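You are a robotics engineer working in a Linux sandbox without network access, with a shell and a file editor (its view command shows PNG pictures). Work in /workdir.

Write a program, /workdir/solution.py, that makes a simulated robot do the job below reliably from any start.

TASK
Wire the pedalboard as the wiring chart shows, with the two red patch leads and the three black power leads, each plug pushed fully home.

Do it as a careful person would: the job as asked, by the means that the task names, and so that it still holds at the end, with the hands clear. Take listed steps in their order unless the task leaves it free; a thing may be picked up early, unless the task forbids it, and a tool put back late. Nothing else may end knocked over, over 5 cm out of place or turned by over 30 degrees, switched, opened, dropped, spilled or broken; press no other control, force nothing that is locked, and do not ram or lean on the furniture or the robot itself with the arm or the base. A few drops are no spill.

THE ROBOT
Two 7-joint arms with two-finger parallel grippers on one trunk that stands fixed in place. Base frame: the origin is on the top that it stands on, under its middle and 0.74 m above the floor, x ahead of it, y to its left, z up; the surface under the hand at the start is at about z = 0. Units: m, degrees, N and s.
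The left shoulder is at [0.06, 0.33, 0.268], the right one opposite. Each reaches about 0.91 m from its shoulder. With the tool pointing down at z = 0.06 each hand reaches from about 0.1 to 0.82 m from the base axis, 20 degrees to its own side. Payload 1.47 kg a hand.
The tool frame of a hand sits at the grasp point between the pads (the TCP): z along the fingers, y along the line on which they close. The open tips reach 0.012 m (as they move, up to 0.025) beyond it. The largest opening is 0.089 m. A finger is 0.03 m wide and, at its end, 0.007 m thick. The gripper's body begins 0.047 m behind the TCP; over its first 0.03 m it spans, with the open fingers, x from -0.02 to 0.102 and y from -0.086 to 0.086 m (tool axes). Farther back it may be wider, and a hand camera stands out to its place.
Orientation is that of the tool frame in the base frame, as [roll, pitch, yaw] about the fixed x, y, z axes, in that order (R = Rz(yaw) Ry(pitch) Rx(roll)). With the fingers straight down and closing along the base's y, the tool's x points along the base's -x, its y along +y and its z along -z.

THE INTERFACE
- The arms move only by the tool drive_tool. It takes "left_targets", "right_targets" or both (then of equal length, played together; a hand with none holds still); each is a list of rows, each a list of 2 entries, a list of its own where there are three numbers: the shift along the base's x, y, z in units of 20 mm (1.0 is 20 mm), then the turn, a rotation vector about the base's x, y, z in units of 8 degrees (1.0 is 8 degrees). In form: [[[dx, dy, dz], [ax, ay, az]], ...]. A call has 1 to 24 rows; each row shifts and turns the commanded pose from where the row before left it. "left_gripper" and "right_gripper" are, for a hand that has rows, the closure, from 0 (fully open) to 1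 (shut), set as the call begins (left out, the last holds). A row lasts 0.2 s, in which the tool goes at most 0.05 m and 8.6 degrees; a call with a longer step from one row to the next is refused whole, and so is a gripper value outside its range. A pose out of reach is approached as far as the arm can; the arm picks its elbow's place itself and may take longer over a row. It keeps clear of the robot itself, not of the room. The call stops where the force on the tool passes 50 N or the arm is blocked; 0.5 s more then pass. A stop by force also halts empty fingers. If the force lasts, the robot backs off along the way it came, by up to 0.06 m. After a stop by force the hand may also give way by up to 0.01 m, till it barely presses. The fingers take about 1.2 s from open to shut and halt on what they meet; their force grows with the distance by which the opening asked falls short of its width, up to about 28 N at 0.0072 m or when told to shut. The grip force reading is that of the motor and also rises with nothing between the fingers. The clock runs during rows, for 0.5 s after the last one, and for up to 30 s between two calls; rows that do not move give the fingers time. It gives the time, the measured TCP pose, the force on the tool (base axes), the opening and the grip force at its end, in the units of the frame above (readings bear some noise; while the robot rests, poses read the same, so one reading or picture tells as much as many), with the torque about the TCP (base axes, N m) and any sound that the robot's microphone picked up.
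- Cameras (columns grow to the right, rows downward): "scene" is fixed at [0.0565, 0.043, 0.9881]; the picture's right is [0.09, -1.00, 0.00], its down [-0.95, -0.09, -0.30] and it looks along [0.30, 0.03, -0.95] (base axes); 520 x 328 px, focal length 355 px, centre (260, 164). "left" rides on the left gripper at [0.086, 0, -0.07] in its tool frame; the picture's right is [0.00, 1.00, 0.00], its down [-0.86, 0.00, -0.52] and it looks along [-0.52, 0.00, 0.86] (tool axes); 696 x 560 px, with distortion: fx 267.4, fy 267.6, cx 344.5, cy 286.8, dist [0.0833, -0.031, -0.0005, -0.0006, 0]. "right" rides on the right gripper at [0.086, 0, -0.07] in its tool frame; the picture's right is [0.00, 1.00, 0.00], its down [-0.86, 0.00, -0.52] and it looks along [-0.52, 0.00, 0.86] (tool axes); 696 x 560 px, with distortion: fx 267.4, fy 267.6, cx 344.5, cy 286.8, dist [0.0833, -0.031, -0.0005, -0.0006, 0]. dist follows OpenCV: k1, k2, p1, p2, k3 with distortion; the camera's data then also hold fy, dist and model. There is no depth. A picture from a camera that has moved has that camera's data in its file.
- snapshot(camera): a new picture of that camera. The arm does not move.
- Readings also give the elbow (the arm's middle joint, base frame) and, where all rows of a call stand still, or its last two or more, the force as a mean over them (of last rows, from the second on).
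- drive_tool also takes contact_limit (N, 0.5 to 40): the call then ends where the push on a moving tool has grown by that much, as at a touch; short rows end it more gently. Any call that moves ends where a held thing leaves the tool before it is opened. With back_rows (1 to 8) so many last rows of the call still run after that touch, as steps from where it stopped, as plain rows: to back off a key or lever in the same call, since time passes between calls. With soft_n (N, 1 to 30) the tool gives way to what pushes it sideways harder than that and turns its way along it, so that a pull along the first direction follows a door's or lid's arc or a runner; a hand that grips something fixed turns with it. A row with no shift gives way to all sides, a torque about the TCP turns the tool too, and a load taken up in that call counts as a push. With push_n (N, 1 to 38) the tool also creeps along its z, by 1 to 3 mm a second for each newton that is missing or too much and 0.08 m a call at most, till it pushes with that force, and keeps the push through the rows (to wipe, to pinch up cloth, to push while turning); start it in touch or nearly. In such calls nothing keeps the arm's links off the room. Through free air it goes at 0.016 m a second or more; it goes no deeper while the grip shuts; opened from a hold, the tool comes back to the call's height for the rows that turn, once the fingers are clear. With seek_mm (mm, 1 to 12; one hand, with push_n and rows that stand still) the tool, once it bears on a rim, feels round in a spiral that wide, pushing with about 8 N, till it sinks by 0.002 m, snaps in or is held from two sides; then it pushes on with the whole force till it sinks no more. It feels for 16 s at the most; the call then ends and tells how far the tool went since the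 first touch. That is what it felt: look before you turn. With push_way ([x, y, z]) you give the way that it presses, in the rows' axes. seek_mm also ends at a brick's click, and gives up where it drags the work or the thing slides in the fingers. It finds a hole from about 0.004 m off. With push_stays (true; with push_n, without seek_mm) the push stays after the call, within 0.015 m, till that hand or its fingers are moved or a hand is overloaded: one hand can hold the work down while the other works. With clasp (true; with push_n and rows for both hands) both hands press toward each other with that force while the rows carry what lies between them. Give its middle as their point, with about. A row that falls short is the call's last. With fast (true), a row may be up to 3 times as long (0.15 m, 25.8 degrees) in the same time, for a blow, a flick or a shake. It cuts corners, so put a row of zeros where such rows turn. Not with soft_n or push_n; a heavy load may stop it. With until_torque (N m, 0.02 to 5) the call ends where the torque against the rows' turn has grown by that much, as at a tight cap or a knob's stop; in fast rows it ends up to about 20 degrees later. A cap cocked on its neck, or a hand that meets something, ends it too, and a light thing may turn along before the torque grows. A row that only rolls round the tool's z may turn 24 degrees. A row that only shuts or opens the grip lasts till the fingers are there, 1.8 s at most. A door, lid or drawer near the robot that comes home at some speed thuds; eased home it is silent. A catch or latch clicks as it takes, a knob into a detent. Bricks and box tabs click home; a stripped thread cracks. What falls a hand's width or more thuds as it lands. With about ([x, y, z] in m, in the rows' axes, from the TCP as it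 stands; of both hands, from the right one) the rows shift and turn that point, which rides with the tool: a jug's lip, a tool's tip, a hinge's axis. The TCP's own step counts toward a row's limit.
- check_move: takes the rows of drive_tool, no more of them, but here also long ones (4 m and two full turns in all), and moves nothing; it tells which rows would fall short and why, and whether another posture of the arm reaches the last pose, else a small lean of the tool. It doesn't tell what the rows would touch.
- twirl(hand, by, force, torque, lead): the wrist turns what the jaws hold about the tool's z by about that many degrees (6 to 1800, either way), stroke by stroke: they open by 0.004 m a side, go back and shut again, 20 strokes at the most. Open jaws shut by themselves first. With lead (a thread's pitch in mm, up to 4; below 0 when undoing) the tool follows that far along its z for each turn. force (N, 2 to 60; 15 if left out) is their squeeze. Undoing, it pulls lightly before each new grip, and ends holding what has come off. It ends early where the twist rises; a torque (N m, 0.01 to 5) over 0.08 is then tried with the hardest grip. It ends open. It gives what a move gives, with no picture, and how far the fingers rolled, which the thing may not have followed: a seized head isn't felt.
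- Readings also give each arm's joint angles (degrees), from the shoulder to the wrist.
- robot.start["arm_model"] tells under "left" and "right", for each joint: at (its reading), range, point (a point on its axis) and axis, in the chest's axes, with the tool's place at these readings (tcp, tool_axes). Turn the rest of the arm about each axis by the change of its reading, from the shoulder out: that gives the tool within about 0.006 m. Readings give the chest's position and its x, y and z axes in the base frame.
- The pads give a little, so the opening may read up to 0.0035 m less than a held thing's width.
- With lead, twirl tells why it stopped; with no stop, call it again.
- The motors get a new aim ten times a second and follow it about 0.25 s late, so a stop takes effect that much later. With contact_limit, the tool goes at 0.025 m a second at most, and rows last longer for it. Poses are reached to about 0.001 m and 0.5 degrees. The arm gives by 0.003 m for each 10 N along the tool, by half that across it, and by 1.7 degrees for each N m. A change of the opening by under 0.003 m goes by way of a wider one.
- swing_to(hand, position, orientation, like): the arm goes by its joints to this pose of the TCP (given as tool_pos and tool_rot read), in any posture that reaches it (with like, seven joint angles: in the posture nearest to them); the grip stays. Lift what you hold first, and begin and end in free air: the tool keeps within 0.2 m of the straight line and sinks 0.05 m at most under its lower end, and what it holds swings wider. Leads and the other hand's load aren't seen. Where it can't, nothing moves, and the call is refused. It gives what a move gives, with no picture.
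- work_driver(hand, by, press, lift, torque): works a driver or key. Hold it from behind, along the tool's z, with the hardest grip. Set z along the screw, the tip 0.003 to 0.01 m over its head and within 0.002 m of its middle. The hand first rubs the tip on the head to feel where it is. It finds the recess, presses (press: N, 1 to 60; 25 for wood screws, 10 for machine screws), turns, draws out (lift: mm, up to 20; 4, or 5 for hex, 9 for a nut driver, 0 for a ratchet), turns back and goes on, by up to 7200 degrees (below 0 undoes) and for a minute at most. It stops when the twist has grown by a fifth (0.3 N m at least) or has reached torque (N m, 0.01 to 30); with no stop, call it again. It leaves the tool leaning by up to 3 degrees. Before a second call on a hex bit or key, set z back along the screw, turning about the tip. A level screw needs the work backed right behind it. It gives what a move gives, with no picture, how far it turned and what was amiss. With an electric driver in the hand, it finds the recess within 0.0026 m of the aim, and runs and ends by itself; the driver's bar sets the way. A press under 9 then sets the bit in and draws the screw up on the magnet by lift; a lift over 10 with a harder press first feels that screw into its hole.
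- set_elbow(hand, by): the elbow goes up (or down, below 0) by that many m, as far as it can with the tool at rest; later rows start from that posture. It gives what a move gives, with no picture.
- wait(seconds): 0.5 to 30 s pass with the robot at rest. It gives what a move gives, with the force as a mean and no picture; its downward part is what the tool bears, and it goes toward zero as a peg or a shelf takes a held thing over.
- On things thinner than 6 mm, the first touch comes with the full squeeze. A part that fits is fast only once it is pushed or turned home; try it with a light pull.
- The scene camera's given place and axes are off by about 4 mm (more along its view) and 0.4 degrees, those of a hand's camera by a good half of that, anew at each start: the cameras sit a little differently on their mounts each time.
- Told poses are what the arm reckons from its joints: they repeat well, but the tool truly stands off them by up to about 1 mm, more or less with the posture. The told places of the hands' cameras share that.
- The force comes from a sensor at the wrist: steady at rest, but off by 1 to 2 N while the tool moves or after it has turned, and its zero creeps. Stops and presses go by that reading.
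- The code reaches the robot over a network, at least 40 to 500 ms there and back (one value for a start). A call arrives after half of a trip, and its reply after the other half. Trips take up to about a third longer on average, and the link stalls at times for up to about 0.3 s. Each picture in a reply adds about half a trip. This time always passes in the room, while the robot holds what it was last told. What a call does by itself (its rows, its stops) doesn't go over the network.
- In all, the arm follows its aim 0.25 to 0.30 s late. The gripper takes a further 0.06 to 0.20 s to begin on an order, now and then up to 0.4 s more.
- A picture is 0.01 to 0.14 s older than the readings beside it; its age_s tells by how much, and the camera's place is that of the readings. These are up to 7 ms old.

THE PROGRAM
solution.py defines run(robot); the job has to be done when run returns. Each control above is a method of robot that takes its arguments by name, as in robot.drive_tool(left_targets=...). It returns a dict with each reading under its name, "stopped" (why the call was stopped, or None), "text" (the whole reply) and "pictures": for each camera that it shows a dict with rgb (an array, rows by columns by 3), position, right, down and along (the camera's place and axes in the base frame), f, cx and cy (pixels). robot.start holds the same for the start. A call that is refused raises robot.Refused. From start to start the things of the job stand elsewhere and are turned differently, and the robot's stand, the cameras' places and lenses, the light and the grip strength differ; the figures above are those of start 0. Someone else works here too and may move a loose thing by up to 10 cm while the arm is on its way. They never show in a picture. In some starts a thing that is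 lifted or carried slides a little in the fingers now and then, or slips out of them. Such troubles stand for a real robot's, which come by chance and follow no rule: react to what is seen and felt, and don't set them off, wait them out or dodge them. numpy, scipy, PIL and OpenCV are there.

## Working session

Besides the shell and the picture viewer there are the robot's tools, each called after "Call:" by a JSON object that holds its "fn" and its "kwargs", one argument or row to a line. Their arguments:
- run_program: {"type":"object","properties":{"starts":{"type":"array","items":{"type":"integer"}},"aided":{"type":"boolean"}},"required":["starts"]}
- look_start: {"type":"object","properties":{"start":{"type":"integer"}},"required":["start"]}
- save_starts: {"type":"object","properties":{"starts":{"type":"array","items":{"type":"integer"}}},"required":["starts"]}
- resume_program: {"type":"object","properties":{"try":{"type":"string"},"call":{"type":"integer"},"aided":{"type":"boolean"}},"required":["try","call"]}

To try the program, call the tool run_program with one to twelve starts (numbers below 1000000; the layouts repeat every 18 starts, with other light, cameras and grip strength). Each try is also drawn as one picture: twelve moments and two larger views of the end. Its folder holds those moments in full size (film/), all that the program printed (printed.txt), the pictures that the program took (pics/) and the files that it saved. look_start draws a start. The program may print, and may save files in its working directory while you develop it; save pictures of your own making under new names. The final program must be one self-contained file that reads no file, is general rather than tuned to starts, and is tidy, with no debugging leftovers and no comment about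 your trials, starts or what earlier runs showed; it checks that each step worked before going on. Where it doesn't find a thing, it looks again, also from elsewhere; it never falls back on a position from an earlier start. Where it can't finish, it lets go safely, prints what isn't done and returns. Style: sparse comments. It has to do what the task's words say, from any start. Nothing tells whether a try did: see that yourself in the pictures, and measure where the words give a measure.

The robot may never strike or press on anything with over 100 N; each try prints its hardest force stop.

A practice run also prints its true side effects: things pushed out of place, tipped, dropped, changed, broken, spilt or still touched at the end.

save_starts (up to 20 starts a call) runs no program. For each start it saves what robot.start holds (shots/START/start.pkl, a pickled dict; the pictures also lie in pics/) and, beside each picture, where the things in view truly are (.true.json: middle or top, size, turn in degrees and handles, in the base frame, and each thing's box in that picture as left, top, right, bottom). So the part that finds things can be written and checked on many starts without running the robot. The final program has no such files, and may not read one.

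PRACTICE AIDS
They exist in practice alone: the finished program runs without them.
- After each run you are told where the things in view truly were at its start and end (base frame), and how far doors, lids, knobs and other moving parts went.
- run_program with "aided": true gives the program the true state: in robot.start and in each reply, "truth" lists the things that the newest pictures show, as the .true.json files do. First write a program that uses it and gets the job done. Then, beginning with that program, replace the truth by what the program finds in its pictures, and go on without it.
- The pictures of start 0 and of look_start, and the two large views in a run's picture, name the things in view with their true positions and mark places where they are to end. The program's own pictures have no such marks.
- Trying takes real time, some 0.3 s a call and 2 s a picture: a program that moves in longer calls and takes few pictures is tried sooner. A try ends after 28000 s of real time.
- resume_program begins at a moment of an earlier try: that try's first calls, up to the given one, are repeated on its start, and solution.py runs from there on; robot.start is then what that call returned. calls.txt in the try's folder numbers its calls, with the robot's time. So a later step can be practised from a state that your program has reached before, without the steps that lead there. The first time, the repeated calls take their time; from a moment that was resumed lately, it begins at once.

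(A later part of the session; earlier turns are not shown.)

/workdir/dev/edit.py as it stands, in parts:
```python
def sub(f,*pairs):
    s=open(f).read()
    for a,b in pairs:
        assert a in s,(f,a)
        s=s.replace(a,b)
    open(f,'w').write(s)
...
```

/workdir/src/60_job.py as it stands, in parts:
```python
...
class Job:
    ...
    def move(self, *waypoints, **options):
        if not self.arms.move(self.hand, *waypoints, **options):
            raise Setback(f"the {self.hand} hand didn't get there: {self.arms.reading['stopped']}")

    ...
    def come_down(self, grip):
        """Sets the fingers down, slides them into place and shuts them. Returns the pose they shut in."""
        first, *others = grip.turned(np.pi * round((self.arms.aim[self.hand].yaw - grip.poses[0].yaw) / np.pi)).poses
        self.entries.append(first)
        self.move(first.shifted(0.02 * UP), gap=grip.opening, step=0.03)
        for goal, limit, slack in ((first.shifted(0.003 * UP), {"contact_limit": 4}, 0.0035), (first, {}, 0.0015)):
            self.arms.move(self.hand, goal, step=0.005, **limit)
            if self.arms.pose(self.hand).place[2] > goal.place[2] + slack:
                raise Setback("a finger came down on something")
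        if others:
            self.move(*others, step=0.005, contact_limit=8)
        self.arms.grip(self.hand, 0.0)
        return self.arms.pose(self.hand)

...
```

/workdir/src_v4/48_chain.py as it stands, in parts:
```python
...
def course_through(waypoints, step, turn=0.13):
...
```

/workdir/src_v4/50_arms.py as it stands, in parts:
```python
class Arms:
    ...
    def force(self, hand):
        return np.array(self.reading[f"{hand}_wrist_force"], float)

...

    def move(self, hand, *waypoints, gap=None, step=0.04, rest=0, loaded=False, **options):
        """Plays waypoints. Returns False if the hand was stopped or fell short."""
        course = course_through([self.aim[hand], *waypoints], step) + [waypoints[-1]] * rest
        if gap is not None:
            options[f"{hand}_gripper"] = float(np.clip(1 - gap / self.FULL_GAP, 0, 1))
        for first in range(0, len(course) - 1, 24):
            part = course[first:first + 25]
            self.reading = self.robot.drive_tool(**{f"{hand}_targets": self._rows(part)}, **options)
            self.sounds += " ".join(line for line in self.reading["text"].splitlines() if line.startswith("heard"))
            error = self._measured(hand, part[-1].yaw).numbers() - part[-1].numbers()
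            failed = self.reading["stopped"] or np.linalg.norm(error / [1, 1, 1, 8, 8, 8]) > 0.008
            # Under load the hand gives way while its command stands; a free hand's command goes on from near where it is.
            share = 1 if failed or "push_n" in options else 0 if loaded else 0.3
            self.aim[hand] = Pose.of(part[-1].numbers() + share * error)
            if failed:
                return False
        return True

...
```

```bash
cd /workdir && for r in 91 96 98 102 103 90; do echo == $r; grep -E "^(hover|SETBACK|MOVE|draw out|lay out|reseat|stands)" runs/022_start$r/log.txt | cut -c1-130; done
```

```text
== 91
MOVE black None [[-54.0, 74.0], [23.0, -290.0]]
lay out [  23. -290.] to [-100. -280.] 17
hover [ 0.6 -2.7  0. ] 0.5 0.99 back 0.019 open 0.022 entry 0 roll 0 risk 0.0 tilt 0.0
MOVE black 8 [ -92. -222.]
hover [ 1.  -5.7  0. ] -0.5 0.99 back 0.019 open 0.022 entry -25 roll 0 risk 0.4 tilt 0.4
MOVE black 4 [-126.  147.]
hover [1.1 0.9 0. ] -0.5 0.97 back 0.019 open 0.022 entry 0 roll 11 risk 0.47 tilt 0.4
SETBACK the left hand didn't get there: stopped in row 8 (left hand): the force on the tool changed by as much as was asked; the c
MOVE black 4 [-113.  147.]
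hover [-0.8  3.2  0. ] -2.0 1.0 back 0.019 open 0.016 entry 0 roll 0 risk 0.1 tilt 0.0
MOVE red 3 [-64. 218.]
hover [0.8 1.4 0. ] 0.0 0.94 back 0.019 open 0.019 entry 0 roll 0 risk 0.1 tilt 0.0
MOVE red 11 [-144. -249.]
hover [-0.7  0.1  0. ] -1.0 0.96 back 0.019 open 0.025 entry 0 roll 0 risk 0.02 tilt 0.0
MOVE black 6 [-107. -276.]
hover [ 0.9 -7.7  0. ] -0.5 0.98 back 0.019 open 0.022 entry 0 roll 0 risk 0.0 tilt 0.0
MOVE black 1 [-167.   92.]
hover [0.3 0.4 0. ] -1.0 1.0 back 0.019 open 0.016 entry 0 roll 0 risk 0.1 tilt 0.0
MOVE red 2 [-119.  310.]
hover [-0.3  1.8  0. ] -0.5 0.95 back 0.019 open 0.025 entry 0 roll 0 risk 0.0 tilt 0.0
MOVE red 9 [-197. -201.]
hover [-0.  -0.8  0. ] 0.0 0.94 back 0.019 open 0.025 entry 0 roll 0 risk 0.0 tilt 0.0
MOVE black 7 [-235.  269.]
MOVE black 10 [-244. -102.]
hover [-0.4 -2.6  0. ] 2.0 0.99 back 0.019 open 0.022 entry 0 roll 0 risk 0.0 tilt 0.0
MOVE black 7 [-204.  108.]
hover [ 0.6 -0.1  0. ] -0.5 1.0 back 0.019 open 0.022 entry 0 roll 0 risk 0.0 tilt 0.0
SETBACK the lead caught or slipped: stopped in row 14 (left hand): the force on the tool changed by as much as was asked; the comm
stands {8: 0.0, 4: -0.2, 3: -0.0, 6: 0.4, 1: -0.1, 2: 0.2}
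stands {8: 0.0, 4: -0.2, 3: -0.0, 11: -0.0, 6: -0.1, 9: 0.3, 10: 0.1}
MOVE black 7 [-242.   38.]
hover [-1.3  1.4  0. ] -0.5 1.0 back 0.019 open 0.022 entry 0 roll 0 risk 0.0 tilt 0.0
stands {8: -0.2, 4: 0.0, 3: 0.2, 6: 0.1, 1: 0.1, 2: -0.1, 7: -0.0}
stands {8: 0.0, 4: -0.2, 3: -0.0, 11: -0.0, 6: -0.1, 9: 0.3, 10: 0.1, 7: -0.3}
== 96
MOVE black None [[-20.0, -69.0], [-102.0, 293.0]]
lay out [-102.  293.] to [-100.  250.] 0
hover [2.2 3.2 0. ] -0.5 1.0 back 0.019 open 0.022 entry 0 roll 0 risk 0.0 tilt 0.0
MOVE red 11 [ -17. -324.]
hover [0.2 3.6 0. ] -0.5 0.97 back 0.019 open 0.025 entry 0 roll 0 risk 0.0 tilt 0.0
MOVE red 3 [-114.  137.]
hover [ 0.7 -1.1  0. ] 0.5 0.95 back 0.019 open 0.025 entry 0 roll 0 risk 0.0 tilt 0.4
MOVE black 6 [-108. -118.]
hover [1.  1.4 0. ] -1.5 0.93 back 0.019 open 0.022 entry 0 roll -11 risk 0.49 tilt 0.0
SETBACK the right hand didn't get there: stopped in row 8 (right hand): the force on the tool changed by as much as was asked; the
MOVE black 6 [ -93. -113.]
hover [ 0.7 -1.   0. ] 2.0 0.92 back 0.019 open 0.022 entry 25 roll 0 risk 0.44 tilt 0.0
SETBACK the right hand didn't get there: None
MOVE black 6 [-88. -30.]
hover [ 0.5 -0.   0. ] -1.0 1.0 back 0.019 open 0.022 entry 0 roll 0 risk 0.0 tilt 0.0
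MOVE black 1 [-71. 228.]
hover [1.2 1.8 0. ] 0.0 0.97 back 0.019 open 0.022 entry 0 roll 0 risk 0.0 tilt 0.0
MOVE red 2 [-146.  305.]
hover [1.7 1.2 0. ] 1.0 0.94 back 0.019 open 0.025 entry 0 roll 0 risk 0.0 tilt 0.0
MOVE red 9 [-171. -205.]
hover [1.5 3.  0. ] 0.0 0.97 back 0.019 open 0.025 entry 0 roll 0 risk 0.0 tilt 0.0
MOVE black 8 [-207. -213.]
hover [ 0.8 -2.2  0. ] 1.0 1.0 back 0.019 open 0.022 entry 0 roll 0 risk 0.0 tilt 0.0
MOVE black 4 [-235.  163.]
hover [-0.8  0.5  0. ] -1.5 1.0 back 0.019 open 0.022 entry 0 roll 0 risk 0.0 tilt 0.0
MOVE black 7 [-92. 254.]
hover [1.6 3.6 0. ] -0.5 0.99 back 0.019 open 0.022 entry 0 roll 0 risk 0.0 tilt 0.0
MOVE black 10 [-213. -104.]
hover [0.9 1.5 0. ] 1.5 1.0 back 0.019 open 0.022 entry 0 roll 0 risk 0.0 tilt 0.0
stands {3: 0.2, 6: 0.6, 1: 0.1, 2: -0.1, 8: -0.2, 4: 0.0, 7: -0.5}
stands {11: -0.0, 3: -0.0, 6: 0.9, 9: -0.2, 8: 0.0, 4: 0.3, 7: 0.2, 10: 0.1}
== 98
MOVE black 10 [ -31. -247.]
hover [ 1.2 -6.7  0. ] 0.0 0.99 back 0.019 open 0.016 entry -25 roll 11 risk 2.28 tilt 0.4
MOVE black 7 [-65. 125.]
hover [-1.8  3.3  0. ] 1.0 1.0 back 0.019 open 0.022 entry 0 roll 0 risk 0.0 tilt 0.0
MOVE red 11 [ -13. -429.]
hover [-0.1 -3.   0. ] 0.5 0.98 back 0.019 open 0.025 entry 0 roll 0 risk 0.0 tilt 0.0
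MOVE red 3 [-73. 123.]
hover [-2.6  1.7  0. ] 0.5 0.97 back 0.019 open 0.025 entry 0 roll 0 risk 0.0 tilt 0.0
MOVE black 8 [ -89. -277.]
hover [-0.3 -5.8  0. ] 0.0 1.0 back 0.019 open 0.022 entry 0 roll 0 risk 0.0 tilt 0.0
MOVE black 4 [-147.   82.]
hover [-2.6  1.9  0. ] 0.0 1.0 back 0.019 open 0.022 entry 0 roll 0 risk 0.0 tilt 0.0
MOVE red 9 [-132. -245.]
hover [ 0.3 -3.5  0. ] -1.0 0.97 back 0.019 open 0.025 entry 0 roll 0 risk 0.0 tilt 0.0
MOVE red 2 [-199.  229.]
MOVE red 2 [-199.  229.]
draw out [-196.  183.   26.] 97 centred 0 back 0.024 risk 0.17 to [-112.  113.   26.] 97
MOVE red 2 [-104.  169.]
hover [-0.6  0.1  0. ] -0.5 0.95 back 0.019 open 0.025 entry 0 roll 0 risk 0.0 tilt 0.0
MOVE black 6 [-257. -274.]
MOVE black 1 [-206.   94.]
hover [-0.7  0.9  0. ] -0.5 1.0 back 0.019 open 0.022 entry 0 roll 0 risk 0.0 tilt 0.0
MOVE black 6 [-210. -109.]
hover [-1.5 -2.4  0. ] 1.0 1.0 back 0.019 open 0.022 entry 0 roll 0 risk 0.0 tilt 0.0
stands {7: 0.0, 3: 0.0, 8: 0.0, 4: 0.0, 2: 0.0, 1: 0.0, 6: 0.0}
stands {10: 0.1, 7: -0.1, 11: -0.0, 3: 0.2, 8: -0.2, 4: 0.1, 9: 0.2, 6: -0.1}
== 102
MOVE black 6 [ -33. -191.]
hover [ 0.8 -1.5  0. ] 1.5 1.0 back 0.019 open 0.022 entry 0 roll 16 risk 0.34 tilt 0.0
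SETBACK the right hand didn't get there: stopped in row 6 (right hand): the force on the tool changed by as much as was asked; the
MOVE black 6 [ -47. -190.]
hover [ 0.6 -0.6  0. ] 1.5 1.0 back 0.019 open 0.022 entry 0 roll 11 risk 0.63 tilt 0.0
MOVE black 1 [-28. 215.]
MOVE black 1 [-28. 215.]
draw out [-131.   12.   26.] 90 centred 0 back 0.208 risk 1.46 to [-75. -45.  26.] 90
stands {6: 0.0}
stands {6: 0.0}
MOVE black 1 [-39. 205.]
MOVE black 1 [-39. 205.]
draw out [-97.  97.  26.] 70 centred 0 back 0.1 risk 1.14 to [ -99. -103.   26.] 36
MOVE black 1 [-51.  38.]
hover [0.8 0.4 0. ] 0.0 1.0 back 0.019 open 0.022 entry 5 roll -6 risk 0.16 tilt 0.0
MOVE black 4 [-115.   47.]
hover [-0.8  0.4  0. ] 0.0 1.0 back 0.019 open 0.022 entry 0 roll -11 risk 0.47 tilt 0.4
SETBACK the lead caught or slipped: stopped in row 8 (right hand): the force on the tool changed by as much as was asked; the comm
stands {6: 0.0, 1: 0.0}
stands {6: 0.0}
MOVE red 2 [-90. 181.]
hover [-0.3  0.   0. ] 0.0 0.97 back 0.019 open 0.025 entry 0 roll 0 risk 0.0 tilt 0.0
MOVE red 9 [ -82. -249.]
hover [2.6 0.8 0. ] 1.5 0.96 back 0.019 open 0.025 entry 0 roll 0 risk 0.0 tilt 0.0
MOVE black 8 [-113. -202.]
hover [0.9 0.7 0. ] 0.0 1.0 back 0.019 open 0.022 entry 0 roll 0 risk 0.0 tilt 0.0
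MOVE black 4 [-181.  118.]
hover [-0.   0.8  0. ] 1.5 0.96 back 0.019 open 0.022 entry 35 roll 0 risk 0.44 tilt 0.0
MOVE red 3 [-175.  269.]
MOVE red 11 [-159. -197.]
hover [ 1.7 -0.2  0. ] 0.5 0.97 back 0.019 open 0.025 entry 0 roll 0 risk 0.0 tilt 0.0
MOVE red 3 [-171.  174.]
hover [-0.2  0.5  0. ] 1.0 0.96 back 0.019 open 0.025 entry 0 roll 0 risk 0.0 tilt 0.0
MOVE black 7 [-272.  230.]
MOVE black 10 [-219. -137.]
hover [ 0.3 -0.9  0. ] 1.0 1.0 back 0.019 open 0.022 entry 0 roll 0 risk 0.0 tilt 0.0
MOVE black 7 [-227.   99.]
hover [0.  1.5 0. ] 0.5 1.0 back 0.019 open 0.022 entry 0 roll 0 risk 0.0 tilt 0.0
stands {6: 0.8, 1: 0.3, 2: -0.6, 8: -0.0, 4: 0.1, 3: -0.5, 7: -0.1}
stands {6: 1.0, 9: 0.0, 8: 0.0, 4: 1.0, 11: 0.0, 3: 0.0, 10: 0.0, 7: 0.0}
== 103
MOVE black 1 [-36. 202.]
hover [-0.3  5.   0. ] 2.5 1.0 back 0.019 open 0.016 entry 0 roll -11 risk 0.33 tilt 0.0
MOVE black 6 [ -74. -134.]
hover [-2.2  0.9  0. ] -0.5 0.97 back 0.019 open 0.016 entry 15 roll 0 risk 0.27 tilt 0.0
MOVE black 4 [-122.  238.]
hover [1.  3.3 0. ] 3.5 0.95 back 0.019 open 0.022 entry 0 roll 11 risk 0.54 tilt 0.4
SETBACK the left hand didn't get there: stopped in row 8 (left hand): the force on the tool changed by as much as was asked; the c
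MOVE black 4 [-109.  235.]
hover [-1.  7.  0.] 0.0 1.0 back 0.019 open 0.022 entry 0 roll 0 risk 0.0 tilt 0.4
MOVE black 8 [-130. -169.]
hover [-2.5  1.2  0. ] -1.5 0.99 back 0.019 open 0.022 entry 0 roll 0 risk 0.0 tilt 0.4
MOVE red 2 [-70. 290.]
hover [-0.  2.  0.] 0.0 0.97 back 0.019 open 0.025 entry 0 roll 0 risk 0.0 tilt 0.0
MOVE red 9 [ -99. -195.]
hover [-0.7  2.5  0. ] 0.0 0.99 back 0.019 open 0.025 entry 0 roll 0 risk 0.0 tilt 0.0
MOVE red 3 [-124.  320.]
hover [-0.2  1.8  0. ] 0.0 0.97 back 0.019 open 0.025 entry 0 roll 0 risk 0.0 tilt 0.0
MOVE red 11 [-177. -181.]
hover [-0.8  1.7  0. ] -1.5 0.99 back 0.019 open 0.025 entry 0 roll 0 risk 0.0 tilt 0.0
MOVE black 7 [-175.  147.]
hover [0.2 2.7 0. ] -2.0 1.0 back 0.019 open 0.022 entry 0 roll 0 risk 0.0 tilt 0.0
MOVE black 10 [-213. -251.]
hover [-0.6 -0.2  0. ] 1.5 1.0 back 0.019 open 0.022 entry 0 roll 0 risk 0.0 tilt 0.0
stands {1: 0.1, 6: -0.4, 4: 0.0, 8: -0.2, 2: -0.1, 3: 0.2, 7: -0.0}
stands {6: 0.1, 4: 0.0, 8: -0.2, 9: 0.1, 3: 0.2, 11: -0.3, 7: -0.0, 10: -0.1}
== 90
MOVE black 8 [ -45. -181.]
hover [-1.   0.9  0. ] -0.5 1.0 back 0.019 open 0.016 entry 0 roll 6 risk 0.23 tilt 0.0
MOVE black 4 [-85. 199.]
hover [-0.1  2.6  0. ] 0.0 1.0 back 0.019 open 0.022 entry 0 roll 0 risk 0.0 tilt 0.0
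SETBACK a finger came down on something
MOVE black 4 [-85. 199.]
hover [1.  2.8 0. ] 0.0 1.0 back 0.019 open 0.022 entry 0 roll 6 risk 0.13 tilt 0.0
MOVE black 6 [-102. -233.]
hover [-1. -1.  0.] 1.0 1.0 back 0.019 open 0.022 entry 0 roll 0 risk 0.0 tilt 0.0
MOVE black 1 [-158.  158.]
hover [0.3 1.5 0. ] -0.5 1.0 back 0.019 open 0.022 entry 0 roll 0 risk 0.0 tilt 0.4
MOVE red 9 [ -65. -254.]
hover [1.8 3.8 0. ] -0.5 0.96 back 0.019 open 0.025 entry 0 roll 0 risk 0.0 tilt 0.0
MOVE red 2 [-120.  238.]
hover [-0.3  1.5  0. ] 1.0 0.94 back 0.019 open 0.025 entry 0 roll 0 risk 0.0 tilt 0.0
MOVE red 11 [-147. -161.]
hover [-0.1  1.   0. ] -1.0 0.96 back 0.019 open 0.025 entry 0 roll 0 risk 0.0 tilt 0.0
MOVE red 3 [-225.  164.]
hover [ 0.5 -0.2  0. ] 1.0 0.96 back 0.019 open 0.025 entry 0 roll 0 risk 0.0 tilt 0.0
MOVE black 10 [-187. -225.]
hover [-1.1 -2.1  0. ] 0.0 1.0 back 0.019 open 0.022 entry 0 roll 0 risk 0.0 tilt 0.0
MOVE black 7 [-254.   82.]
hover [-0.9  1.1  0. ] -1.5 1.0 back 0.019 open 0.022 entry 0 roll 0 risk 0.0 tilt 0.0
stands {8: 0.0, 4: 0.0, 6: 0.0, 1: 0.0, 2: 0.0, 3: 0.0, 7: 0.0}
stands {8: 0.0, 4: 0.0, 6: 0.0, 9: 0.0, 11: 0.0, 3: 0.0, 10: 0.0, 7: 0.0}
```

```bash
cd /workdir && ls runs/022_start90/*look_closely* | head -4; ls runs/022_start102/*look_closely* | head -5;  ls runs/022_start98/*look_closely* | head -1; cat dev/hover.py; sed -n 96,135p runs/022_start90/log.txt | cut -c1-170; cat src/00_head.py; grep -n "def course_through" -A14 src/48_chain.py
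```

```text
runs/022_start90/p033_look_closely.pkl
runs/022_start90/p065_look_closely.pkl
runs/022_start90/p077_look_closely.pkl
runs/022_start90/p110_look_closely.pkl
runs/022_start102/p035_look_closely.pkl
runs/022_start102/p048_look_closely.pkl
runs/022_start102/p119_look_closely.pkl
runs/022_start102/p162_look_closely.pkl
runs/022_start102/p185_look_closely.pkl
runs/022_start98/p033_look_closely.pkl
exec(open('/workdir/dev/replay.py').read())
# python dev/hover.py run:n,n ... ; the first close look at or after each n
ims=[]
for a in sys.argv[1:]:
    run,ns=a.split(':'); run='runs/'+run
    for n0 in map(int,ns.split(',')):
        f=[f for f in pics(run) if int(f.split('/p')[-1].split('_')[0])>=n0 and ('closely' in f or 'draw_out' in f)][0]
        v=SV(f); B=Board(*v.p['board']); seated={j:PATCH if k=='red' else POWER for j,k in v.p['seated'].items()}
        im=bgr(v.rgb); ps=[p for k in KINDS for p in find_plugs(v,B,k,v.place,(0.02,0.02))]; t=''
        if ps and 'closely' in f:
            p=min(ps,key=lambda p:np.linalg.norm((p.middle-v.place)[:2])-0.02*p.score); g=plug_grip(v,B,seated,p,[]); draw_plug(im,v,p); t='k%.2f'%g.risk
            if g.poses: draw_grip(im,v,g.poses[0],g.opening)
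        u=v.project(v.place*[1,1,0]).astype(int); im=cv2.copyMakeBorder(im,150,150,150,150,0)
        c=cv2.resize(im[u[1]+20:u[1]+280,u[0]+20:u[0]+280],(420,420)); cv2.putText(c,f[9:22]+' '+t,(5,15),0,0.5,(255,255,255)); ims.append(c)
while len(ims)%3: ims.append(0*ims[0])
cv2.imwrite('v/a.png',np.vstack([np.hstack(ims[k:k+3]) for k in range(0,len(ims),3)]))
lead black 17.1 (None, [-103.0, -234.0], -82, 0.91) (None, [-154.0, 135.0], 98, 0.92)
MOVE black 4 [-85. 199.]
options [(np.float64(0.76), 'left', [19, -23, 0, 151, 0, 52, -84], -83)]
   [63] 92.5s park~ r [229.7, -310.1, 520.0] [-180.0, 0.0, 151.3] J[9,-42,-1,100,0,122,-144] F[0.1, 0.0, 0.2] g21.6 
   [64] 94.7s look_down~ l [384.6, 293.6, 142.6] [-180.0, -13.0, -103.7] J[2,-18,-3,151,15,52,-114] F[0.4, 0.8, -2.1] g22.0 
   [65] snapshot left look_closely
hover [-0.1  2.6  0. ] 0.0 1.0 back 0.019 open 0.022 entry 0 roll 0 risk 0.0 tilt 0.0
options [(np.float64(0.47), 'left', [19, -23, 0, 152, 0, 52, -85], -83)]
   [66] 96.8s pick_up~ l [367.2, 225.8, 160.7] [180.0, -0.1, -103.4] J[19,-24,0,152,0,52,-85] F[0.9, 1.1, -1.7] g22.0 
   [67] check ['left_targets'] 'every row is in reach'
   [68] 98.3s come_down l [367.1, 224.8, 45.7] [179.9, 0.0, -103.4] J[19,-5,0,158,0,27,-85] F[0.6, 1.3, -1.5] g22.0 
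   [69] 99.8s come_down l [368.3, 225.6, 29.4] [180.0, -0.1, -103.4] J[19,-1,0,159,0,23,-85] F[0.7, -0.6, 1.1] g22.0 
   [70] 100.7s come_down l [368.7, 225.2, 28.1] [180.0, -0.1, -103.5] J[19,-1,0,158,0,22,-85] F[2.1, -0.6, 3.9] g21.6 
SETBACK a finger came down on something
   [71] 102.3s let_go l [368.6, 225.4, 28.1] [179.9, 0.0, -103.4] J[19,-1,0,158,0,23,-85] F[0.4, 0.0, 0.7] g28.0 
   [72] 103.4s let_go l [366.9, 226.0, 56.0] [179.9, 0.0, -103.4] J[19,-7,0,158,0,29,-85] F[0.1, 0.1, 0.2] g28.0 
   [73] 105.3s overview l [367.1, 225.9, 159.0] [179.8, 0.0, -103.9] J[19,-23,0,152,0,52,-85] F[0.3, -0.3, 0.2] g22.0 
   [74] 107.5s overview~ l [424.0, 20.8, 240.4] [-179.9, -25.3, 173.4] J[36,20,-2,88,12,94,-154] F[-0.8, -1.2, 1.7] g22.0 
   [75] snapshot left overview
lead red 2.8 (None, [-252.0, 290.0], 103, 0.87) (None, [-145.0, -161.0], -76, 0.94)
lead red 4.7 (None, [-66.0, -253.0], -79, 0.91) (None, [-120.0, 212.0], 97, 0.88)
lead black 7.8 (8, [-14.0, -90.0], 0, 1.0) (None, [-85.0, 199.0], 82, 0.91)
lead black 1.9 (None, [-278.0, 125.0], 107, 0.97) (None, [-174.0, -232.0], -74, 0.98)
lead black 9.3 (None, [-154.0, 136.0], 99, 0.96) (None, [-102.0, -233.0], -83, 0.95)
MOVE black 4 [-85. 199.]
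options [(np.float64(0.46), 'left', [19, -18, 0, 146, 0, 58, -85], -82)]
   [76] 114.2s look_down~ l [383.3, 293.9, 141.8] [179.9, -13.0, -104.0] J[2,-18,-3,151,15,52,-114] F[0.0, -0.4, -0.3] g22.0 
   [77] snapshot left look_closely
hover [1.  2.8 0. ] 0.0 1.0 back 0.019 open 0.022 entry 0 roll 6 risk 0.13 tilt 0.0
options [(np.float64(0.46), 'left', [19, -18, 0, 146, 0, 58, -86], -82)]
   [78] 116.1s pick_up~ l [369.7, 224.8, 160.1] [174.0, 0.0, -104.0] J[19,-18,0,146,0,58,-86] F[0.3, 0.2, 0.0] g22.0 
   [79] check ['left_targets'] 'every row is in reach'
   [80] 117.9s come_down l [369.9, 225.0, 48.1] [173.9, -0.1, -104.0] J[19,-2,0,153,1,35,-86] F[0.3, 0.0, 0.3] g22.0 
   [81] 119.3s come_down l [370.0, 225.2, 30.6] [174.0, -0.1, -104.0] J[19,1,0,153,1,32,-87] F[0.1, -0.1, 0.1] g22.0 
   [82] 120.2s come_down l [370.1, 225.3, 27.6] [174.0, -0.1, -104.0] J[19,2,0,153,1,31,-87] F[-0.2, 0.2, 0.1] g22.0 
   [83] 121.5s come_down l [375.6, 223.6, 26.7] [180.0, 0.2, -104.0] J[19,0,0,157,0,22,-85] F[0.2, 0.2, 0.0] g22.0 
   [84] 123.0s come_down l [375.6, 223.9, 26.5] [180.0, 0.2, -104.0] J[19,0,0,157,0,22,-85] F[0.3, -0.1, 0.1] g10.8 
   [85] 127.3s carry l [370.1, 200.1, 110.1] [-179.9, 0.2, -104.0] J[21,-15,2,154,0,41,-82] F[0.0, 0.2, -0.5] g10.8 
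   [86] 134.4s carry l [413.9, 50.8, 130.3] [180.0, 10.2, 173.8] J[32,0,8,138,-10,35,-138] F[-0.9, -0.8, 2.0] g10.8 
   [87] snapshot left sight_jack
"""Wires the pedalboard as its chart shows: reads the chart, traces the leads, plugs them in."""
import itertools
from dataclasses import dataclass, replace
from functools import cached_property

import cv2
import numpy as np
from scipy import ndimage
from scipy.optimize import least_squares, minimize
from scipy.spatial.transform import Rotation

UP = np.array([0.0, 0.0, 1.0])
SIDES = {"left": 1, "right": -1}
HANDS = tuple(SIDES)

BOXES = ("TUNER", "ECHO", "SUPPLY", "FUZZ")
BOX_PITCH, BOX_WIDTH, BOX_DEPTH = 0.115, 0.099, 0.110
BOX_FOOT, BOX_TOP, KNOB_TOP = 0.020, 0.064, 0.078
JACK_PITCH, JACK_Z = 0.033, 0.035
JACK_ALONG = np.array([(1.5 - b) * BOX_PITCH + (1 - j) * JACK_PITCH for b in range(4) for j in range(3)])
JACK_NAMES = [f"{box} {port}" for box in BOXES
              for port in (("9 V", "12 V", "18 V") if box == "SUPPLY" else ("IN", "DC", "OUT"))]
PLATE_FRONT, PLATE_BACK, PLATE_HALF = -0.007, 0.121, 0.240

TRUNK_FOOT = 0.055
GRIP_Z, TRAVEL_Z, SWING_Z = 0.0262, 0.11, 0.16
CAMERA_AT = np.array([0.086, 0.0, -0.07])
CAMERA_AXES = np.array([[0.0, 1.0, 0.0], [-0.856, 0.0, -0.517], [-0.517, 0.0, 0.856]])
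TIP_SEEN, JACK_SEEN = -0.001, 0.0026
SHIFTS = np.array([(x, y, 0) for x in np.linspace(-0.005, 0.005, 51) for y in np.linspace(-0.005, 0.005, 51)])
# Takes a colour, relative to the table's, apart into wood, red and grey.
UNMIX = np.linalg.inv([[1, 1, 1], [1, 0.3, 0.33], [1, 1.17, 1.54]]).astype(np.float32)


@dataclass(frozen=True)
class Kind:
    name: str
    layer: int
    radius: float
    body: float
    pin: float
    cable: float
    cable_radius: float
    relief: float = 0.010


PATCH = Kind("red", 0, 0.007, 0.030, 0.028, 0.428, 0.0023)
POWER = Kind("black", 1, 0.0055, 0.028, 0.010, 0.331, 0.0018)
KINDS = (PATCH, POWER)


def heading(yaw):
    return np.array([np.cos(yaw), np.sin(yaw), 0.0])


def beside(yaw):
    return np.array([-np.sin(yaw), np.cos(yaw), 0.0])


def wrap(angle):
    return (angle + np.pi) % (2 * np.pi) - np.pi


def ramp(x, zero, one):
    return np.clip((x - zero) / (one - zero), 0, 1).astype(np.float32)


def sample(image, uv, outside=0.0):
    """Bilinear lookup at pixel places of any shape (..., 2)."""
    flat = np.asarray(uv, np.float32).reshape(-1, 2)
    padded = np.zeros((-(-len(flat) // 1024) * 1024, 2), np.float32)
    padded[:len(flat)] = flat
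    values = cv2.remap(image, padded.reshape(-1, 1024, 2), None, cv2.INTER_LINEAR, borderValue=(outside,) * 4)
    return values.reshape(len(padded), -1)[:len(flat)].reshape(np.shape(uv)[:-1] + image.shape[2:])


42:def course_through(waypoints, step, turn=0.13):
43-    course = [waypoints[0]]
44-    for start, goal in zip(waypoints, waypoints[1:]):
45-        change = goal.numbers() - start.numbers()
46-        count = max(1, int(np.ceil(max(np.linalg.norm(change[:3]) / step, np.linalg.norm(change[3:]) / turn))))
47-        course += [Pose.of(start.numbers() + change * (k + 1) / count) for k in range(count)]
48-    return course
49-
50-
51-class Chain:
52-    """An arm's kinematics, worked for many postures at once."""
53-
54-    def __init__(self, start, hand):
55-        model, chest = start["arm_model"][hand], np.array(start["chest axes"])
56-        points = start["chest position"] + np.array([*model["point"], model["tcp"]]) @ chest
```

```bash
cd /workdir && python dev/hover.py 022_start90:65,77 022_start102:162,35 022_start96:124,137 && cat dev/replay.py dev/edit.py | head -60
```

```text
exec(open('/workdir/dev/lib.py').read())
np.set_printoptions(suppress=True,linewidth=200)
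class R: pass
LINKS=[(POWER,1,6),(POWER,4,8),(POWER,7,10),(PATCH,2,9),(PATCH,3,11)]
def pics(run): return sorted(glob.glob(run+'/p*.pkl'),key=lambda f:int(f.split('/p')[-1].split('_')[0]))
def pic(run,n): return glob.glob(run+'/p%03d_*'%n)[0]
def SV(f): return LV(f,LP(f)['shift'])
def job_at(run,n):
    f=pic(run,n); v=SV(f); r=R(); r.start=L('shots/%d/start.pkl'%(int(run.split('start')[1])%18))
    J=Job(r); J.board=fit_board([v],Board(*v.p['board']))[0]; J.views=[v]; J.links=LINKS; J.hand=v.p['hand']
    J.seated={j:PATCH if k=='red' else POWER for j,k in v.p['seated'].items()}
    later=[g for g in pics(run)[pics(run).index(f)+1:][:2] if 'find_leads' in g or 'look_from' in g]
    J.look_from=lambda *a,**k: SV(later.pop(0)) if later else v
    return J
def draw_leads(J,v):
    im=bgr(v.rgb)
    for l,c in zip(J.leads,[(0,255,0),(255,255,0),(255,0,255),(0,255,255),(255,128,0)]):
        for u in v.project(l.path)[::2]: cv2.circle(im,(int(u[0]),int(u[1])),1,c,-1)
        for e in l.ends:
            if e is not None: draw_plug(im,v,e,c)
    return im
def draw_grip(im,v,pose,opening,c=(255,255,255)):
    for s in (-1,1):
        poly(im,v.project(pose.point(np.array([(x,s*(opening/2+y),finger_reach(opening)) for x,y in((-.015,0),(.015,0),(.015,.007),(-.015,.007))]))),c,True)
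def sub(f,*pairs):
    s=open(f).read()
    for a,b in pairs:
        assert a in s,(f,a)
        s=s.replace(a,b)
    open(f,'w').write(s)
def between(f,a,b,new):
    s=open(f).read(); i=s.index(a); j=s.index(b,i); open(f,'w').write(s[:i]+new+s[j:])
```

View /workdir/v/a.png

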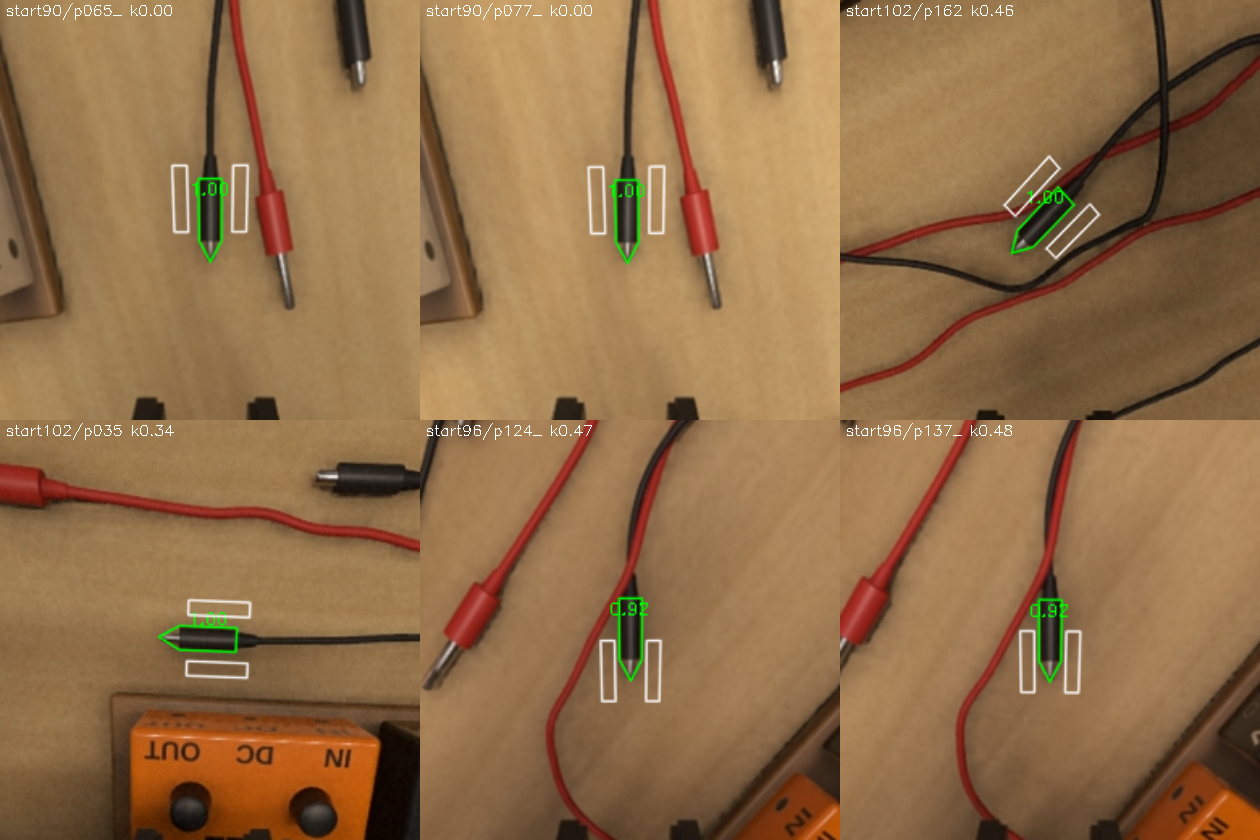

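```bash
cd /workdir && cp -r src src_v6 && python - <<'E'
exec(open('dev/edit.py').read())
sub('src/50_arms.py',
 ("gap=None, step=0.04, rest=0,","gap=None, step=0.04, turn=0.13, rest=0,"),
 ("course_through([self.aim[hand], *waypoints], step) +","course_through([self.aim[hand], *waypoints], step, turn) +"),
 ("""            failed = self.reading["stopped"] or np.linalg.norm(error / [1, 1, 1, 8, 8, 8]) > 0.008
""","""            allowed = 0.008 + 0.0005 * loaded * np.linalg.norm(self.force(hand))
            failed = self.reading["stopped"] or np.linalg.norm(error / [1, 1, 1, 8, 8, 8]) > allowed
"""))
sub('src/60_job.py',("self.move(*others, step=0.005, contact_limit=8)","self.move(*others, step=0.005, turn=0.02, contact_limit=8)"))
E
grep -n "course_through" src/*.py; cat src/10_view.py src/20_board.py src/30_chart.py
```

```text
src/48_chain.py:42:def course_through(waypoints, step, turn=0.13):
src/48_chain.py:100:        for pose in course_through(waypoints, 0.04, 0.2):
src/50_arms.py:39:        rows = self._rows(course_through([self.aim[hand], *waypoints], 0.4, 1.0))
src/50_arms.py:44:        course = course_through([self.aim[hand], *waypoints], step, turn) + [waypoints[-1]] * rest
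class View:
    """A hand camera's picture, its colours taken relative to the table's."""

    def __init__(self, picture, gap, shift=np.zeros(3)):
        self.rgb = np.asarray(picture["rgb"], np.float32)
        self.axes = np.array([picture["right"], picture["down"], picture["along"]], float)
        self.place = np.array(picture["position"], float) + shift @ self.axes
        self.focal = np.array([picture["f"], picture.get("fy", picture["f"])], float)
        self.centre = np.array([picture["cx"], picture["cy"]], float)
        self.dist = np.array(picture.get("dist", np.zeros(5)), float)
        self.free = self._clear_of_hand(gap)
        red, green, blue = np.moveaxis(self.rgb + 1, -1, 0)
        wood = (self.free > 0) & (red > 45) & (abs(green / red - 0.78) < 0.13) & (abs(blue / red - 0.54) < 0.14)
        self.wood = np.median(self.rgb[wood], axis=0) if wood.sum() > 500 else np.array([165.0, 128.0, 87.0])
        self.tone = ((self.rgb + 1) / self.wood).astype(np.float32)

    def _clear_of_hand(self, gap):
        free = np.ones(self.rgb.shape[:2], np.float32)
        free[482:] = 0
        half = gap / 2
        tip = finger_reach(gap)
        for side in (-1, 1):
            outline = [(x, side * (half + y), z) for x in (-0.019, 0.019)
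                       for y, z in ((-0.003, tip + 0.003), (0.011, tip + 0.003), (-0.003, tip - 0.04), (0.02, tip - 0.035))]
            link = [(x, side * (half + y), tip + z) for x in (-0.021, 0.021)
                    for y, z in ((0.0, -0.03), (0.018, -0.028), (0.04, -0.06), (0.0, -0.06), (0.045, -0.075))]
            for part in (outline, link):
                uv = self.pixels((np.array(part) - CAMERA_AT) @ CAMERA_AXES.T)
                cv2.fillConvexPoly(free, cv2.convexHull(np.clip(uv, -2000, 2000).astype(np.int32)), 0)
        return free

    def pixels(self, local):
        depth = np.maximum(local[..., 2], 1e-4)
        x, y = local[..., 0] / depth, local[..., 1] / depth
        r2 = np.minimum(x * x + y * y, 3.2)
        k1, k2, p1, p2, k3 = self.dist
        gain = 1 + r2 * (k1 + r2 * (k2 + r2 * k3))
        return np.stack([x * gain + 2 * p1 * x * y + p2 * (r2 + 2 * x * x),
                         y * gain + p1 * (r2 + 2 * y * y) + 2 * p2 * x * y], -1) * self.focal + self.centre

    def project(self, points):
        return np.clip(self.pixels((np.asarray(points) - self.place) @ self.axes.T), -1e4, 1e4).astype(np.float32)

    def at(self, image, points, outside=0.0):
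        return sample(image, self.project(points), outside)

    def on_plane(self, points, height):
        """Where the lines of sight through these points meet a level plane."""
        rays = np.asarray(points) - self.place
        return self.place + rays * ((height - self.place[2]) / rays[..., 2:])

    def sees(self, points):
        return self.at(self.free, points) > 0.99

    @cached_property
    def shade(self):
        return np.log(self.rgb.max(axis=-1) + 12)

    def paints(self):
        """How much each pixel looks like each box's paint."""
        red, green, blue = np.moveaxis(self.tone, -1, 0)
        white = ramp(blue / red, 1.15, 1.4) * ramp(blue / red, 2.6, 2.0) * ramp(green, 0.7, 1.0)
        blues = ramp(blue / red, 2.3, 4.0) * ramp(blue, 0.4, 0.7)
        black = ramp(green, 0.6, 0.35) * ramp(blue / red, 0.9, 1.25) * ramp(blue / red, 3.2, 2.2)
        orange = ramp(blue / red, 0.7, 0.25) * ramp(green / red, 0.40, 0.50) * ramp(green / red, 0.88, 0.76)
        return [paint * self.free for paint in (white, blues, black, orange)]

    @cached_property
    def layers(self):
        """Per pixel: how red, how black, and how unlike the bare table it is."""
        wood, red, _ = np.moveaxis(self.tone @ UNMIX, -1, 0)
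        bright = np.maximum(self.tone[..., 1], 0.05)
        bare = ((abs(wood / bright - 1) < 0.4) & (abs(red / bright) < 0.12) & (bright > 0.35)) * self.free
        small = cv2.resize(np.dstack([bright * bare, bare]).astype(np.float32), None, fx=0.25, fy=0.25, interpolation=cv2.INTER_AREA)
        spread = sum(cv2.GaussianBlur(small, (0, 0), sigma) * weight for sigma, weight in ((4, 1), (14, 0.05)))
        light = cv2.resize((spread[..., 0] + 1e-5) / (spread[..., 1] + 1e-5), bright.shape[::-1])
        redness = ramp(red / light, 0.10, 0.55) * ramp(red / np.maximum(self.tone[..., 0], 0.1), 0.15, 0.5)
        foreign = ramp(cv2.GaussianBlur(wood, (0, 0), 0.7) / light, 0.62, 0.2)
        dark = ramp(self.tone[..., 0] / light, 0.72, 0.36)
        sheen = ramp(foreign, 0.6, 1.0) * ramp(self.tone[..., 0] / light, 1.0, 0.7)
        black = np.maximum(dark, sheen) * (1 - ramp(redness, 0.15, 0.6))
        return np.dstack([redness, black, np.maximum(np.maximum(redness, black), foreign)])

    def finger_fit(self, gap):
        """How well each finger's outline fits the picture, for each shift of the camera in SHIFTS."""
        tip, half = finger_reach(gap) + TIP_SEEN, gap / 2
        probes = []
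        for side in (-1, 1):
            edges = [((0.015, side * (half + y), tip), (0, -1)) for y in np.linspace(0.003, 0.006, 8)]
            edges += [((0.015, side * (half + 0.007), tip - z), (side, 0)) for z in np.linspace(0.002, 0.016, 6)]
            edges += [((x, side * half, tip), (-side, 0)) for x in np.linspace(-0.012, 0.01, 6)]
            for point, out in edges:
                local = (np.array(point) - CAMERA_AT) @ CAMERA_AXES.T
                uv = self.pixels(local - SHIFTS)
                probes.append([uv + np.multiply(out, 1.2), uv - np.multiply(out, 1.2)])
        shade = cv2.GaussianBlur(self.tone[..., 0], (0, 0), 0.6)
        outer, inner = np.moveaxis(sample(shade, np.array(probes)), 1, 0)
        return np.clip(outer - inner, -0.2, 0.8).reshape(2, -1, len(SHIFTS)).mean(axis=1)


def finger_reach(gap):
    """How far the fingertips stand beyond the TCP at this opening."""
    return np.interp(gap, [0.0, 0.015, 0.027, 0.036, 0.045, 0.062, 0.089], [0.0246, 0.0255, 0.0254, 0.0247, 0.024, 0.021, 0.0128])


@dataclass
class Board:
    """origin lies under the middle of the row of jacks; yaw is the way in which plugs go in."""
    origin: np.ndarray
    yaw: float

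    def world(self, local):
        return self.origin + np.asarray(local, float) @ self.axes()

    def local(self, points):
        return (np.asarray(points) - self.origin) @ self.axes().T

    def axes(self):
        return np.array([heading(self.yaw), beside(self.yaw), UP])

    def jack(self, number):
        return self.world([0, JACK_ALONG[number], JACK_Z])

    def moved(self, ahead, along, turn):
        return Board(self.world([ahead, along, 0]), self.yaw + turn)

    def apart(self, other):
        return max(np.linalg.norm(self.jack(j) - other.jack(j)) for j in (0, 11))


def box_middle(box):
    return (1.5 - box) * BOX_PITCH


def rough_board(views):
    """The best place for the four painted tops, over the whole table."""
    step = 0.004
    axis = np.arange(-0.5, 0.5, step)
    plane = np.stack([*np.meshgrid(axis + 0.45, axis, indexing="ij"), np.full((len(axis),) * 2, BOX_TOP)], -1)
    paints = [view.paints() for view in views]
    seen = sum(view.sees(plane).astype(np.float32) for view in views)
    maps = [sum(view.at(paint[box], plane) for view, paint in zip(views, paints)) / np.maximum(seen, 1) for box in range(4)]
    middle = (len(axis) - 1) / 2
    best = (-np.inf, None)
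    for yaw in np.radians(np.arange(-80, 81, 2.5)):
        turn = cv2.getRotationMatrix2D((middle, middle), -np.degrees(yaw), 1)
        score = 0
        for box, weight in enumerate((0.7, 1.2, 0.7, 1.2)):
            turned = cv2.warpAffine(maps[box].astype(np.float32), turn, (len(axis),) * 2)
            inside = cv2.blur(turned, (25, 27))
            around = cv2.blur(turned, (35, 27)) * 35 / 10 - inside * 25 / 10
            around += np.roll(cv2.blur(turned, (25, 7)), -17, axis=0)
            score = score + weight * np.roll(inside - 0.4 * around, -round(box_middle(box) / step), axis=1)
        row, column = np.unravel_index(np.argmax(score), score.shape)
        if score[row, column] > best[0]:
            centre = np.array([0.45 - step / 2, -step / 2, 0])
            centre = centre + ((row - middle) * heading(yaw) + (column - middle) * beside(yaw)) * step
            best = (score[row, column], Board(centre - heading(yaw) * BOX_DEPTH / 2, yaw))
    return best[1]


def box_edges(box):
    """Points on a box's edges and the ways out of it there, in the board's axes."""
    spread = np.linspace(0.08, 0.92, 14)[:, None]
    left, right = box_middle(box) + BOX_WIDTH / 2, box_middle(box) - BOX_WIDTH / 2
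    edges = [((BOX_DEPTH, left, BOX_TOP), (BOX_DEPTH, right, BOX_TOP), (1, 0, 0)),
             ((0, left, BOX_TOP), (0, right, BOX_TOP), (-1, 0, 0)),
             ((0, left, BOX_FOOT), (0, right, BOX_FOOT), (-0.7, 0, -0.7))]
    for side, way in ((left, 1), (right, -1)):
        edges.append(((0, side, BOX_TOP), (BOX_DEPTH, side, BOX_TOP), (0, way, 0)))
    points = np.concatenate([np.array(a) * (1 - spread) + np.array(b) * spread for a, b, _ in edges])
    return points, np.repeat([way for _, _, way in edges], len(spread), axis=0)


def fit_board(views, board):
    """Fits the boxes' outlines. Returns the board and how well its paint matches, from 0 to 1."""
    paints = [view.paints() for view in views]
    edges = [box_edges(box) for box in range(4)]

    def misfit(change):
        trial = board.moved(change[0], change[1], change[2] / 0.2)
        total = 0.0
        for box, (points, out) in enumerate(edges):
            offsets = np.array([0.0012, 0.0026, 0.004])[:, None, None] * out
            probes = trial.world(np.stack([points - offsets, points + offsets]))
            for view, paint in zip(views, paints):
                uv = view.project(probes)
                inner, outer = sample(paint[box], uv)
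                total += ((inner - outer) * (sample(view.free, uv).min(axis=(0, 1)) > 0.99)).sum()
        return -total

    def settled(change):
        simplex = change + np.vstack([np.zeros(3), np.eye(3) * 0.0015])
        return minimize(misfit, change, method="Nelder-Mead", options=dict(initial_simplex=simplex, xatol=2e-4, fatol=0.3, maxfev=120)).x

    steps = np.linspace(-0.016, 0.016, 13)
    along = min(steps, key=lambda along: misfit([0, along, 0]))
    trials = sorted((np.array([ahead, along, turn]) for ahead in steps for turn in steps[2:-2]), key=misfit)
    change = min(map(settled, trials[:5]), key=misfit)
    board = board.moved(change[0], change[1], change[2] / 0.2)
    spots = np.array([(x, y, BOX_TOP) for x in np.linspace(0.01, 0.1, 8) for y in np.linspace(-0.04, 0.04, 8)])
    matches = []
    for box in range(4):
        points = board.world(spots + [0, box_middle(box), 0])
        seen = sum(view.sees(points).sum() for view in views)
        if seen > 15:
            matches.append(sum(view.at(paint[box], points).sum() for view, paint in zip(views, paints)) / seen)
    return board, float(np.mean(matches)) if len(matches) > 1 else 0.0


def spot_jack(view, board, jack, reach):
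    """The pixel near its expected place that looks most like this empty jack, and how much it does."""
    angles = np.linspace(0, 2 * np.pi, 12, endpoint=False)
    circle = np.stack([0 * angles, np.cos(angles), np.sin(angles)], -1)
    centre = np.array([0, JACK_ALONG[jack], JACK_Z])
    rim = 0.0034 if jack % 3 == 1 and jack // 3 != 2 else 0.0039
    for step, half in ((0.0006, (reach, 0.7 * reach)), (0.0001, (0.0012, 0.0012))):
        along, up = np.meshgrid(*(np.arange(-h, h + step / 2, step) for h in half), indexing="ij")
        centres = centre + np.stack([0 * up, along, up], -1)
        hole, ring, face = (view.at(view.shade, board.world(centres[..., None, :] + circle * r)) for r in (0.0016, rim, rim + 0.0022))
        if jack // 3 == 2:
            rise = 2.5 * (ring - np.maximum(hole, face - 0.1))
        else:
            rise = (ring + face) / 2 - hole - 0.5 * np.ptp(hole, axis=-1, keepdims=True)
        marks = ndimage.gaussian_filter(np.sort(rise, axis=-1)[..., :8].mean(axis=-1), 0.0004 / step, mode="nearest")
        centre = centres[np.unravel_index(np.argmax(marks), marks.shape)]
    clear = view.sees(board.world(centre + circle * 0.006)).all()
    return view.project(board.world(centre)), float(marks.max()) * clear


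def fit_jacks(view, board, empty, reach=0.008, depth_error=1e-5):
    """Fits the board to its empty jacks. Returns it, the jacks that agree, and the camera's shift along its view."""
    spots = {jack: spot_jack(view, board, jack, reach) for jack in empty if view.sees(board.jack(jack))}
    jacks = np.array([jack for jack, (_, mark) in spots.items() if mark > 0.1], int)
    if not len(jacks):
        return board, [], 0.0
    pixels = np.array([spots[jack][0] for jack in jacks])
    places = np.array([(0, JACK_ALONG[jack], JACK_Z) for jack in jacks])

    def misses(change):
        points = board.moved(*change[:3]).world(places) + (JACK_SEEN - change[3]) * view.axes[2]
        return view.pixels((points - view.place) @ view.axes.T) - pixels

    def solve(chosen):
        def residuals(change):
            return np.r_[misses(change)[chosen].ravel() / 0.4, change / [reach, reach, 0.025, depth_error]]
        return least_squares(residuals, np.zeros(4), loss="soft_l1", x_scale=0.001).x

    indices = range(len(jacks))
    trials = [solve([a, b]) for a in indices for b in indices if b - a in (0, min(len(jacks) // 2, 4))]
    change = min(trials, key=lambda c: np.minimum(np.linalg.norm(misses(c), axis=1), 2.5).sum() + np.linalg.norm(c[:2]) / reach)
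    for limit in (3.0, 1.8):
        agree = np.linalg.norm(misses(change), axis=1) < limit
        change = solve(agree)
    return board.moved(*change[:3]), jacks[agree].tolist(), change[3]


CHART_SIZE = (840, 560)


def flatten_chart(view):
    """The chart's sheet seen square on, or None."""
    matrix = np.array([[view.focal[0], 0, view.centre[0]], [0, view.focal[1], view.centre[1]], [0, 0, 1]])
    rgb = cv2.undistort(view.rgb, matrix, view.dist) + 1
    smooth = cv2.GaussianBlur(rgb, (0, 0), 1.0)
    paper = np.percentile(smooth[:380, :, 2], 92)
    colour = np.median(smooth[:380][smooth[:380, :, 2] >= paper], axis=0)
    bright = (smooth[..., 2] > 0.55 * colour[2]) & (smooth[..., 2] / smooth[..., 0] > 0.85 * colour[2] / colour[0])
    bright[440:] = False
    bright = cv2.morphologyEx(bright.astype(np.uint8), cv2.MORPH_OPEN, np.ones((2, 2), np.uint8))
    outlines, _ = cv2.findContours(bright, cv2.RETR_EXTERNAL, cv2.CHAIN_APPROX_NONE)
    if not outlines:
        return None
    outline = max(outlines, key=cv2.contourArea)[:, 0].astype(np.float32)
    if cv2.contourArea(outline) < 20000:
        return None
    corners = np.array([outline[np.argmax(outline @ way)] for way in ((1, 1), (-1, 1), (-1, -1), (1, -1))])
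    sides = []
    for a, b in zip(corners, np.roll(corners, -1, axis=0)):
        way = (b - a) / np.linalg.norm(b - a)
        share = (outline - a) @ way / np.linalg.norm(b - a)
        near = (abs((outline - a) @ [-way[1], way[0]]) < 10) & (abs(share - 0.5) < 0.44)
        if near.sum() < 30:
            return None
        dx, dy, x, y = cv2.fitLine(outline[near], cv2.DIST_L1, 0, 0.01, 0.01).ravel()
        sides.append(np.cross([x, y, 1], [x + dx, y + dy, 1]))
    meets = np.array([np.cross(sides[k - 1], sides[k]) for k in range(4)])
    width, height = CHART_SIZE
    warp = cv2.getPerspectiveTransform((meets[:, :2] / meets[:, 2:]).astype(np.float32),
                                       np.float32([(0, 0), (width, 0), (width, height), (0, height)]))
    return cv2.warpPerspective(rgb, warp, CHART_SIZE, flags=cv2.INTER_CUBIC)


def read_chart(view):
    """The chart's links as (kind, jack, jack), or None if it can't be read in this view."""
    sheet = flatten_chart(view)
    if sheet is None:
        return None
    paper = cv2.blur(cv2.dilate(cv2.GaussianBlur(sheet, (0, 0), 2), np.ones((31, 31))), (31, 31))
    shade = sheet / np.maximum(paper, 1)
    ink = shade[..., 1] < 0.62
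    top, bottom = 272, 500
    drops = []
    for jack in range(12):
        column = round(119 + 202.3 * (jack // 3) + 60.5 * (jack % 3 - 1))
        strip = ink[top:bottom, column - 7:column + 8].any(axis=1)
        length = int(np.argmin(np.r_[strip, False]))
        if length > 12:
            patch = np.s_[top:top + length, column - 7:column + 8]
            red, green, _ = np.median(shade[patch][ink[patch]], axis=0)
            drops.append((jack, column, top + length - 4, PATCH if red > 1.5 * green else POWER))
    links = []
    for (a, left, level, kind), (b, right, other_level, other_kind) in itertools.combinations(drops, 2):
        if kind is other_kind and abs(level - other_level) < 9:
            if ink[level - 8:level + 8, left:right].any(axis=0).mean() > 0.6:
                links.append((kind, a, b))
    used = [jack for _, *jacks in links for jack in jacks]
    fitting = all((kind is POWER) == (jack % 3 == 1 or jack // 3 == 2) for kind, *jacks in links for jack in jacks)
    complete = sorted(kind.name for kind, _, _ in links) == ["black"] * 3 + ["red"] * 2
    return links if complete and fitting and len(set(used)) == len(drops) == 10 else None
```

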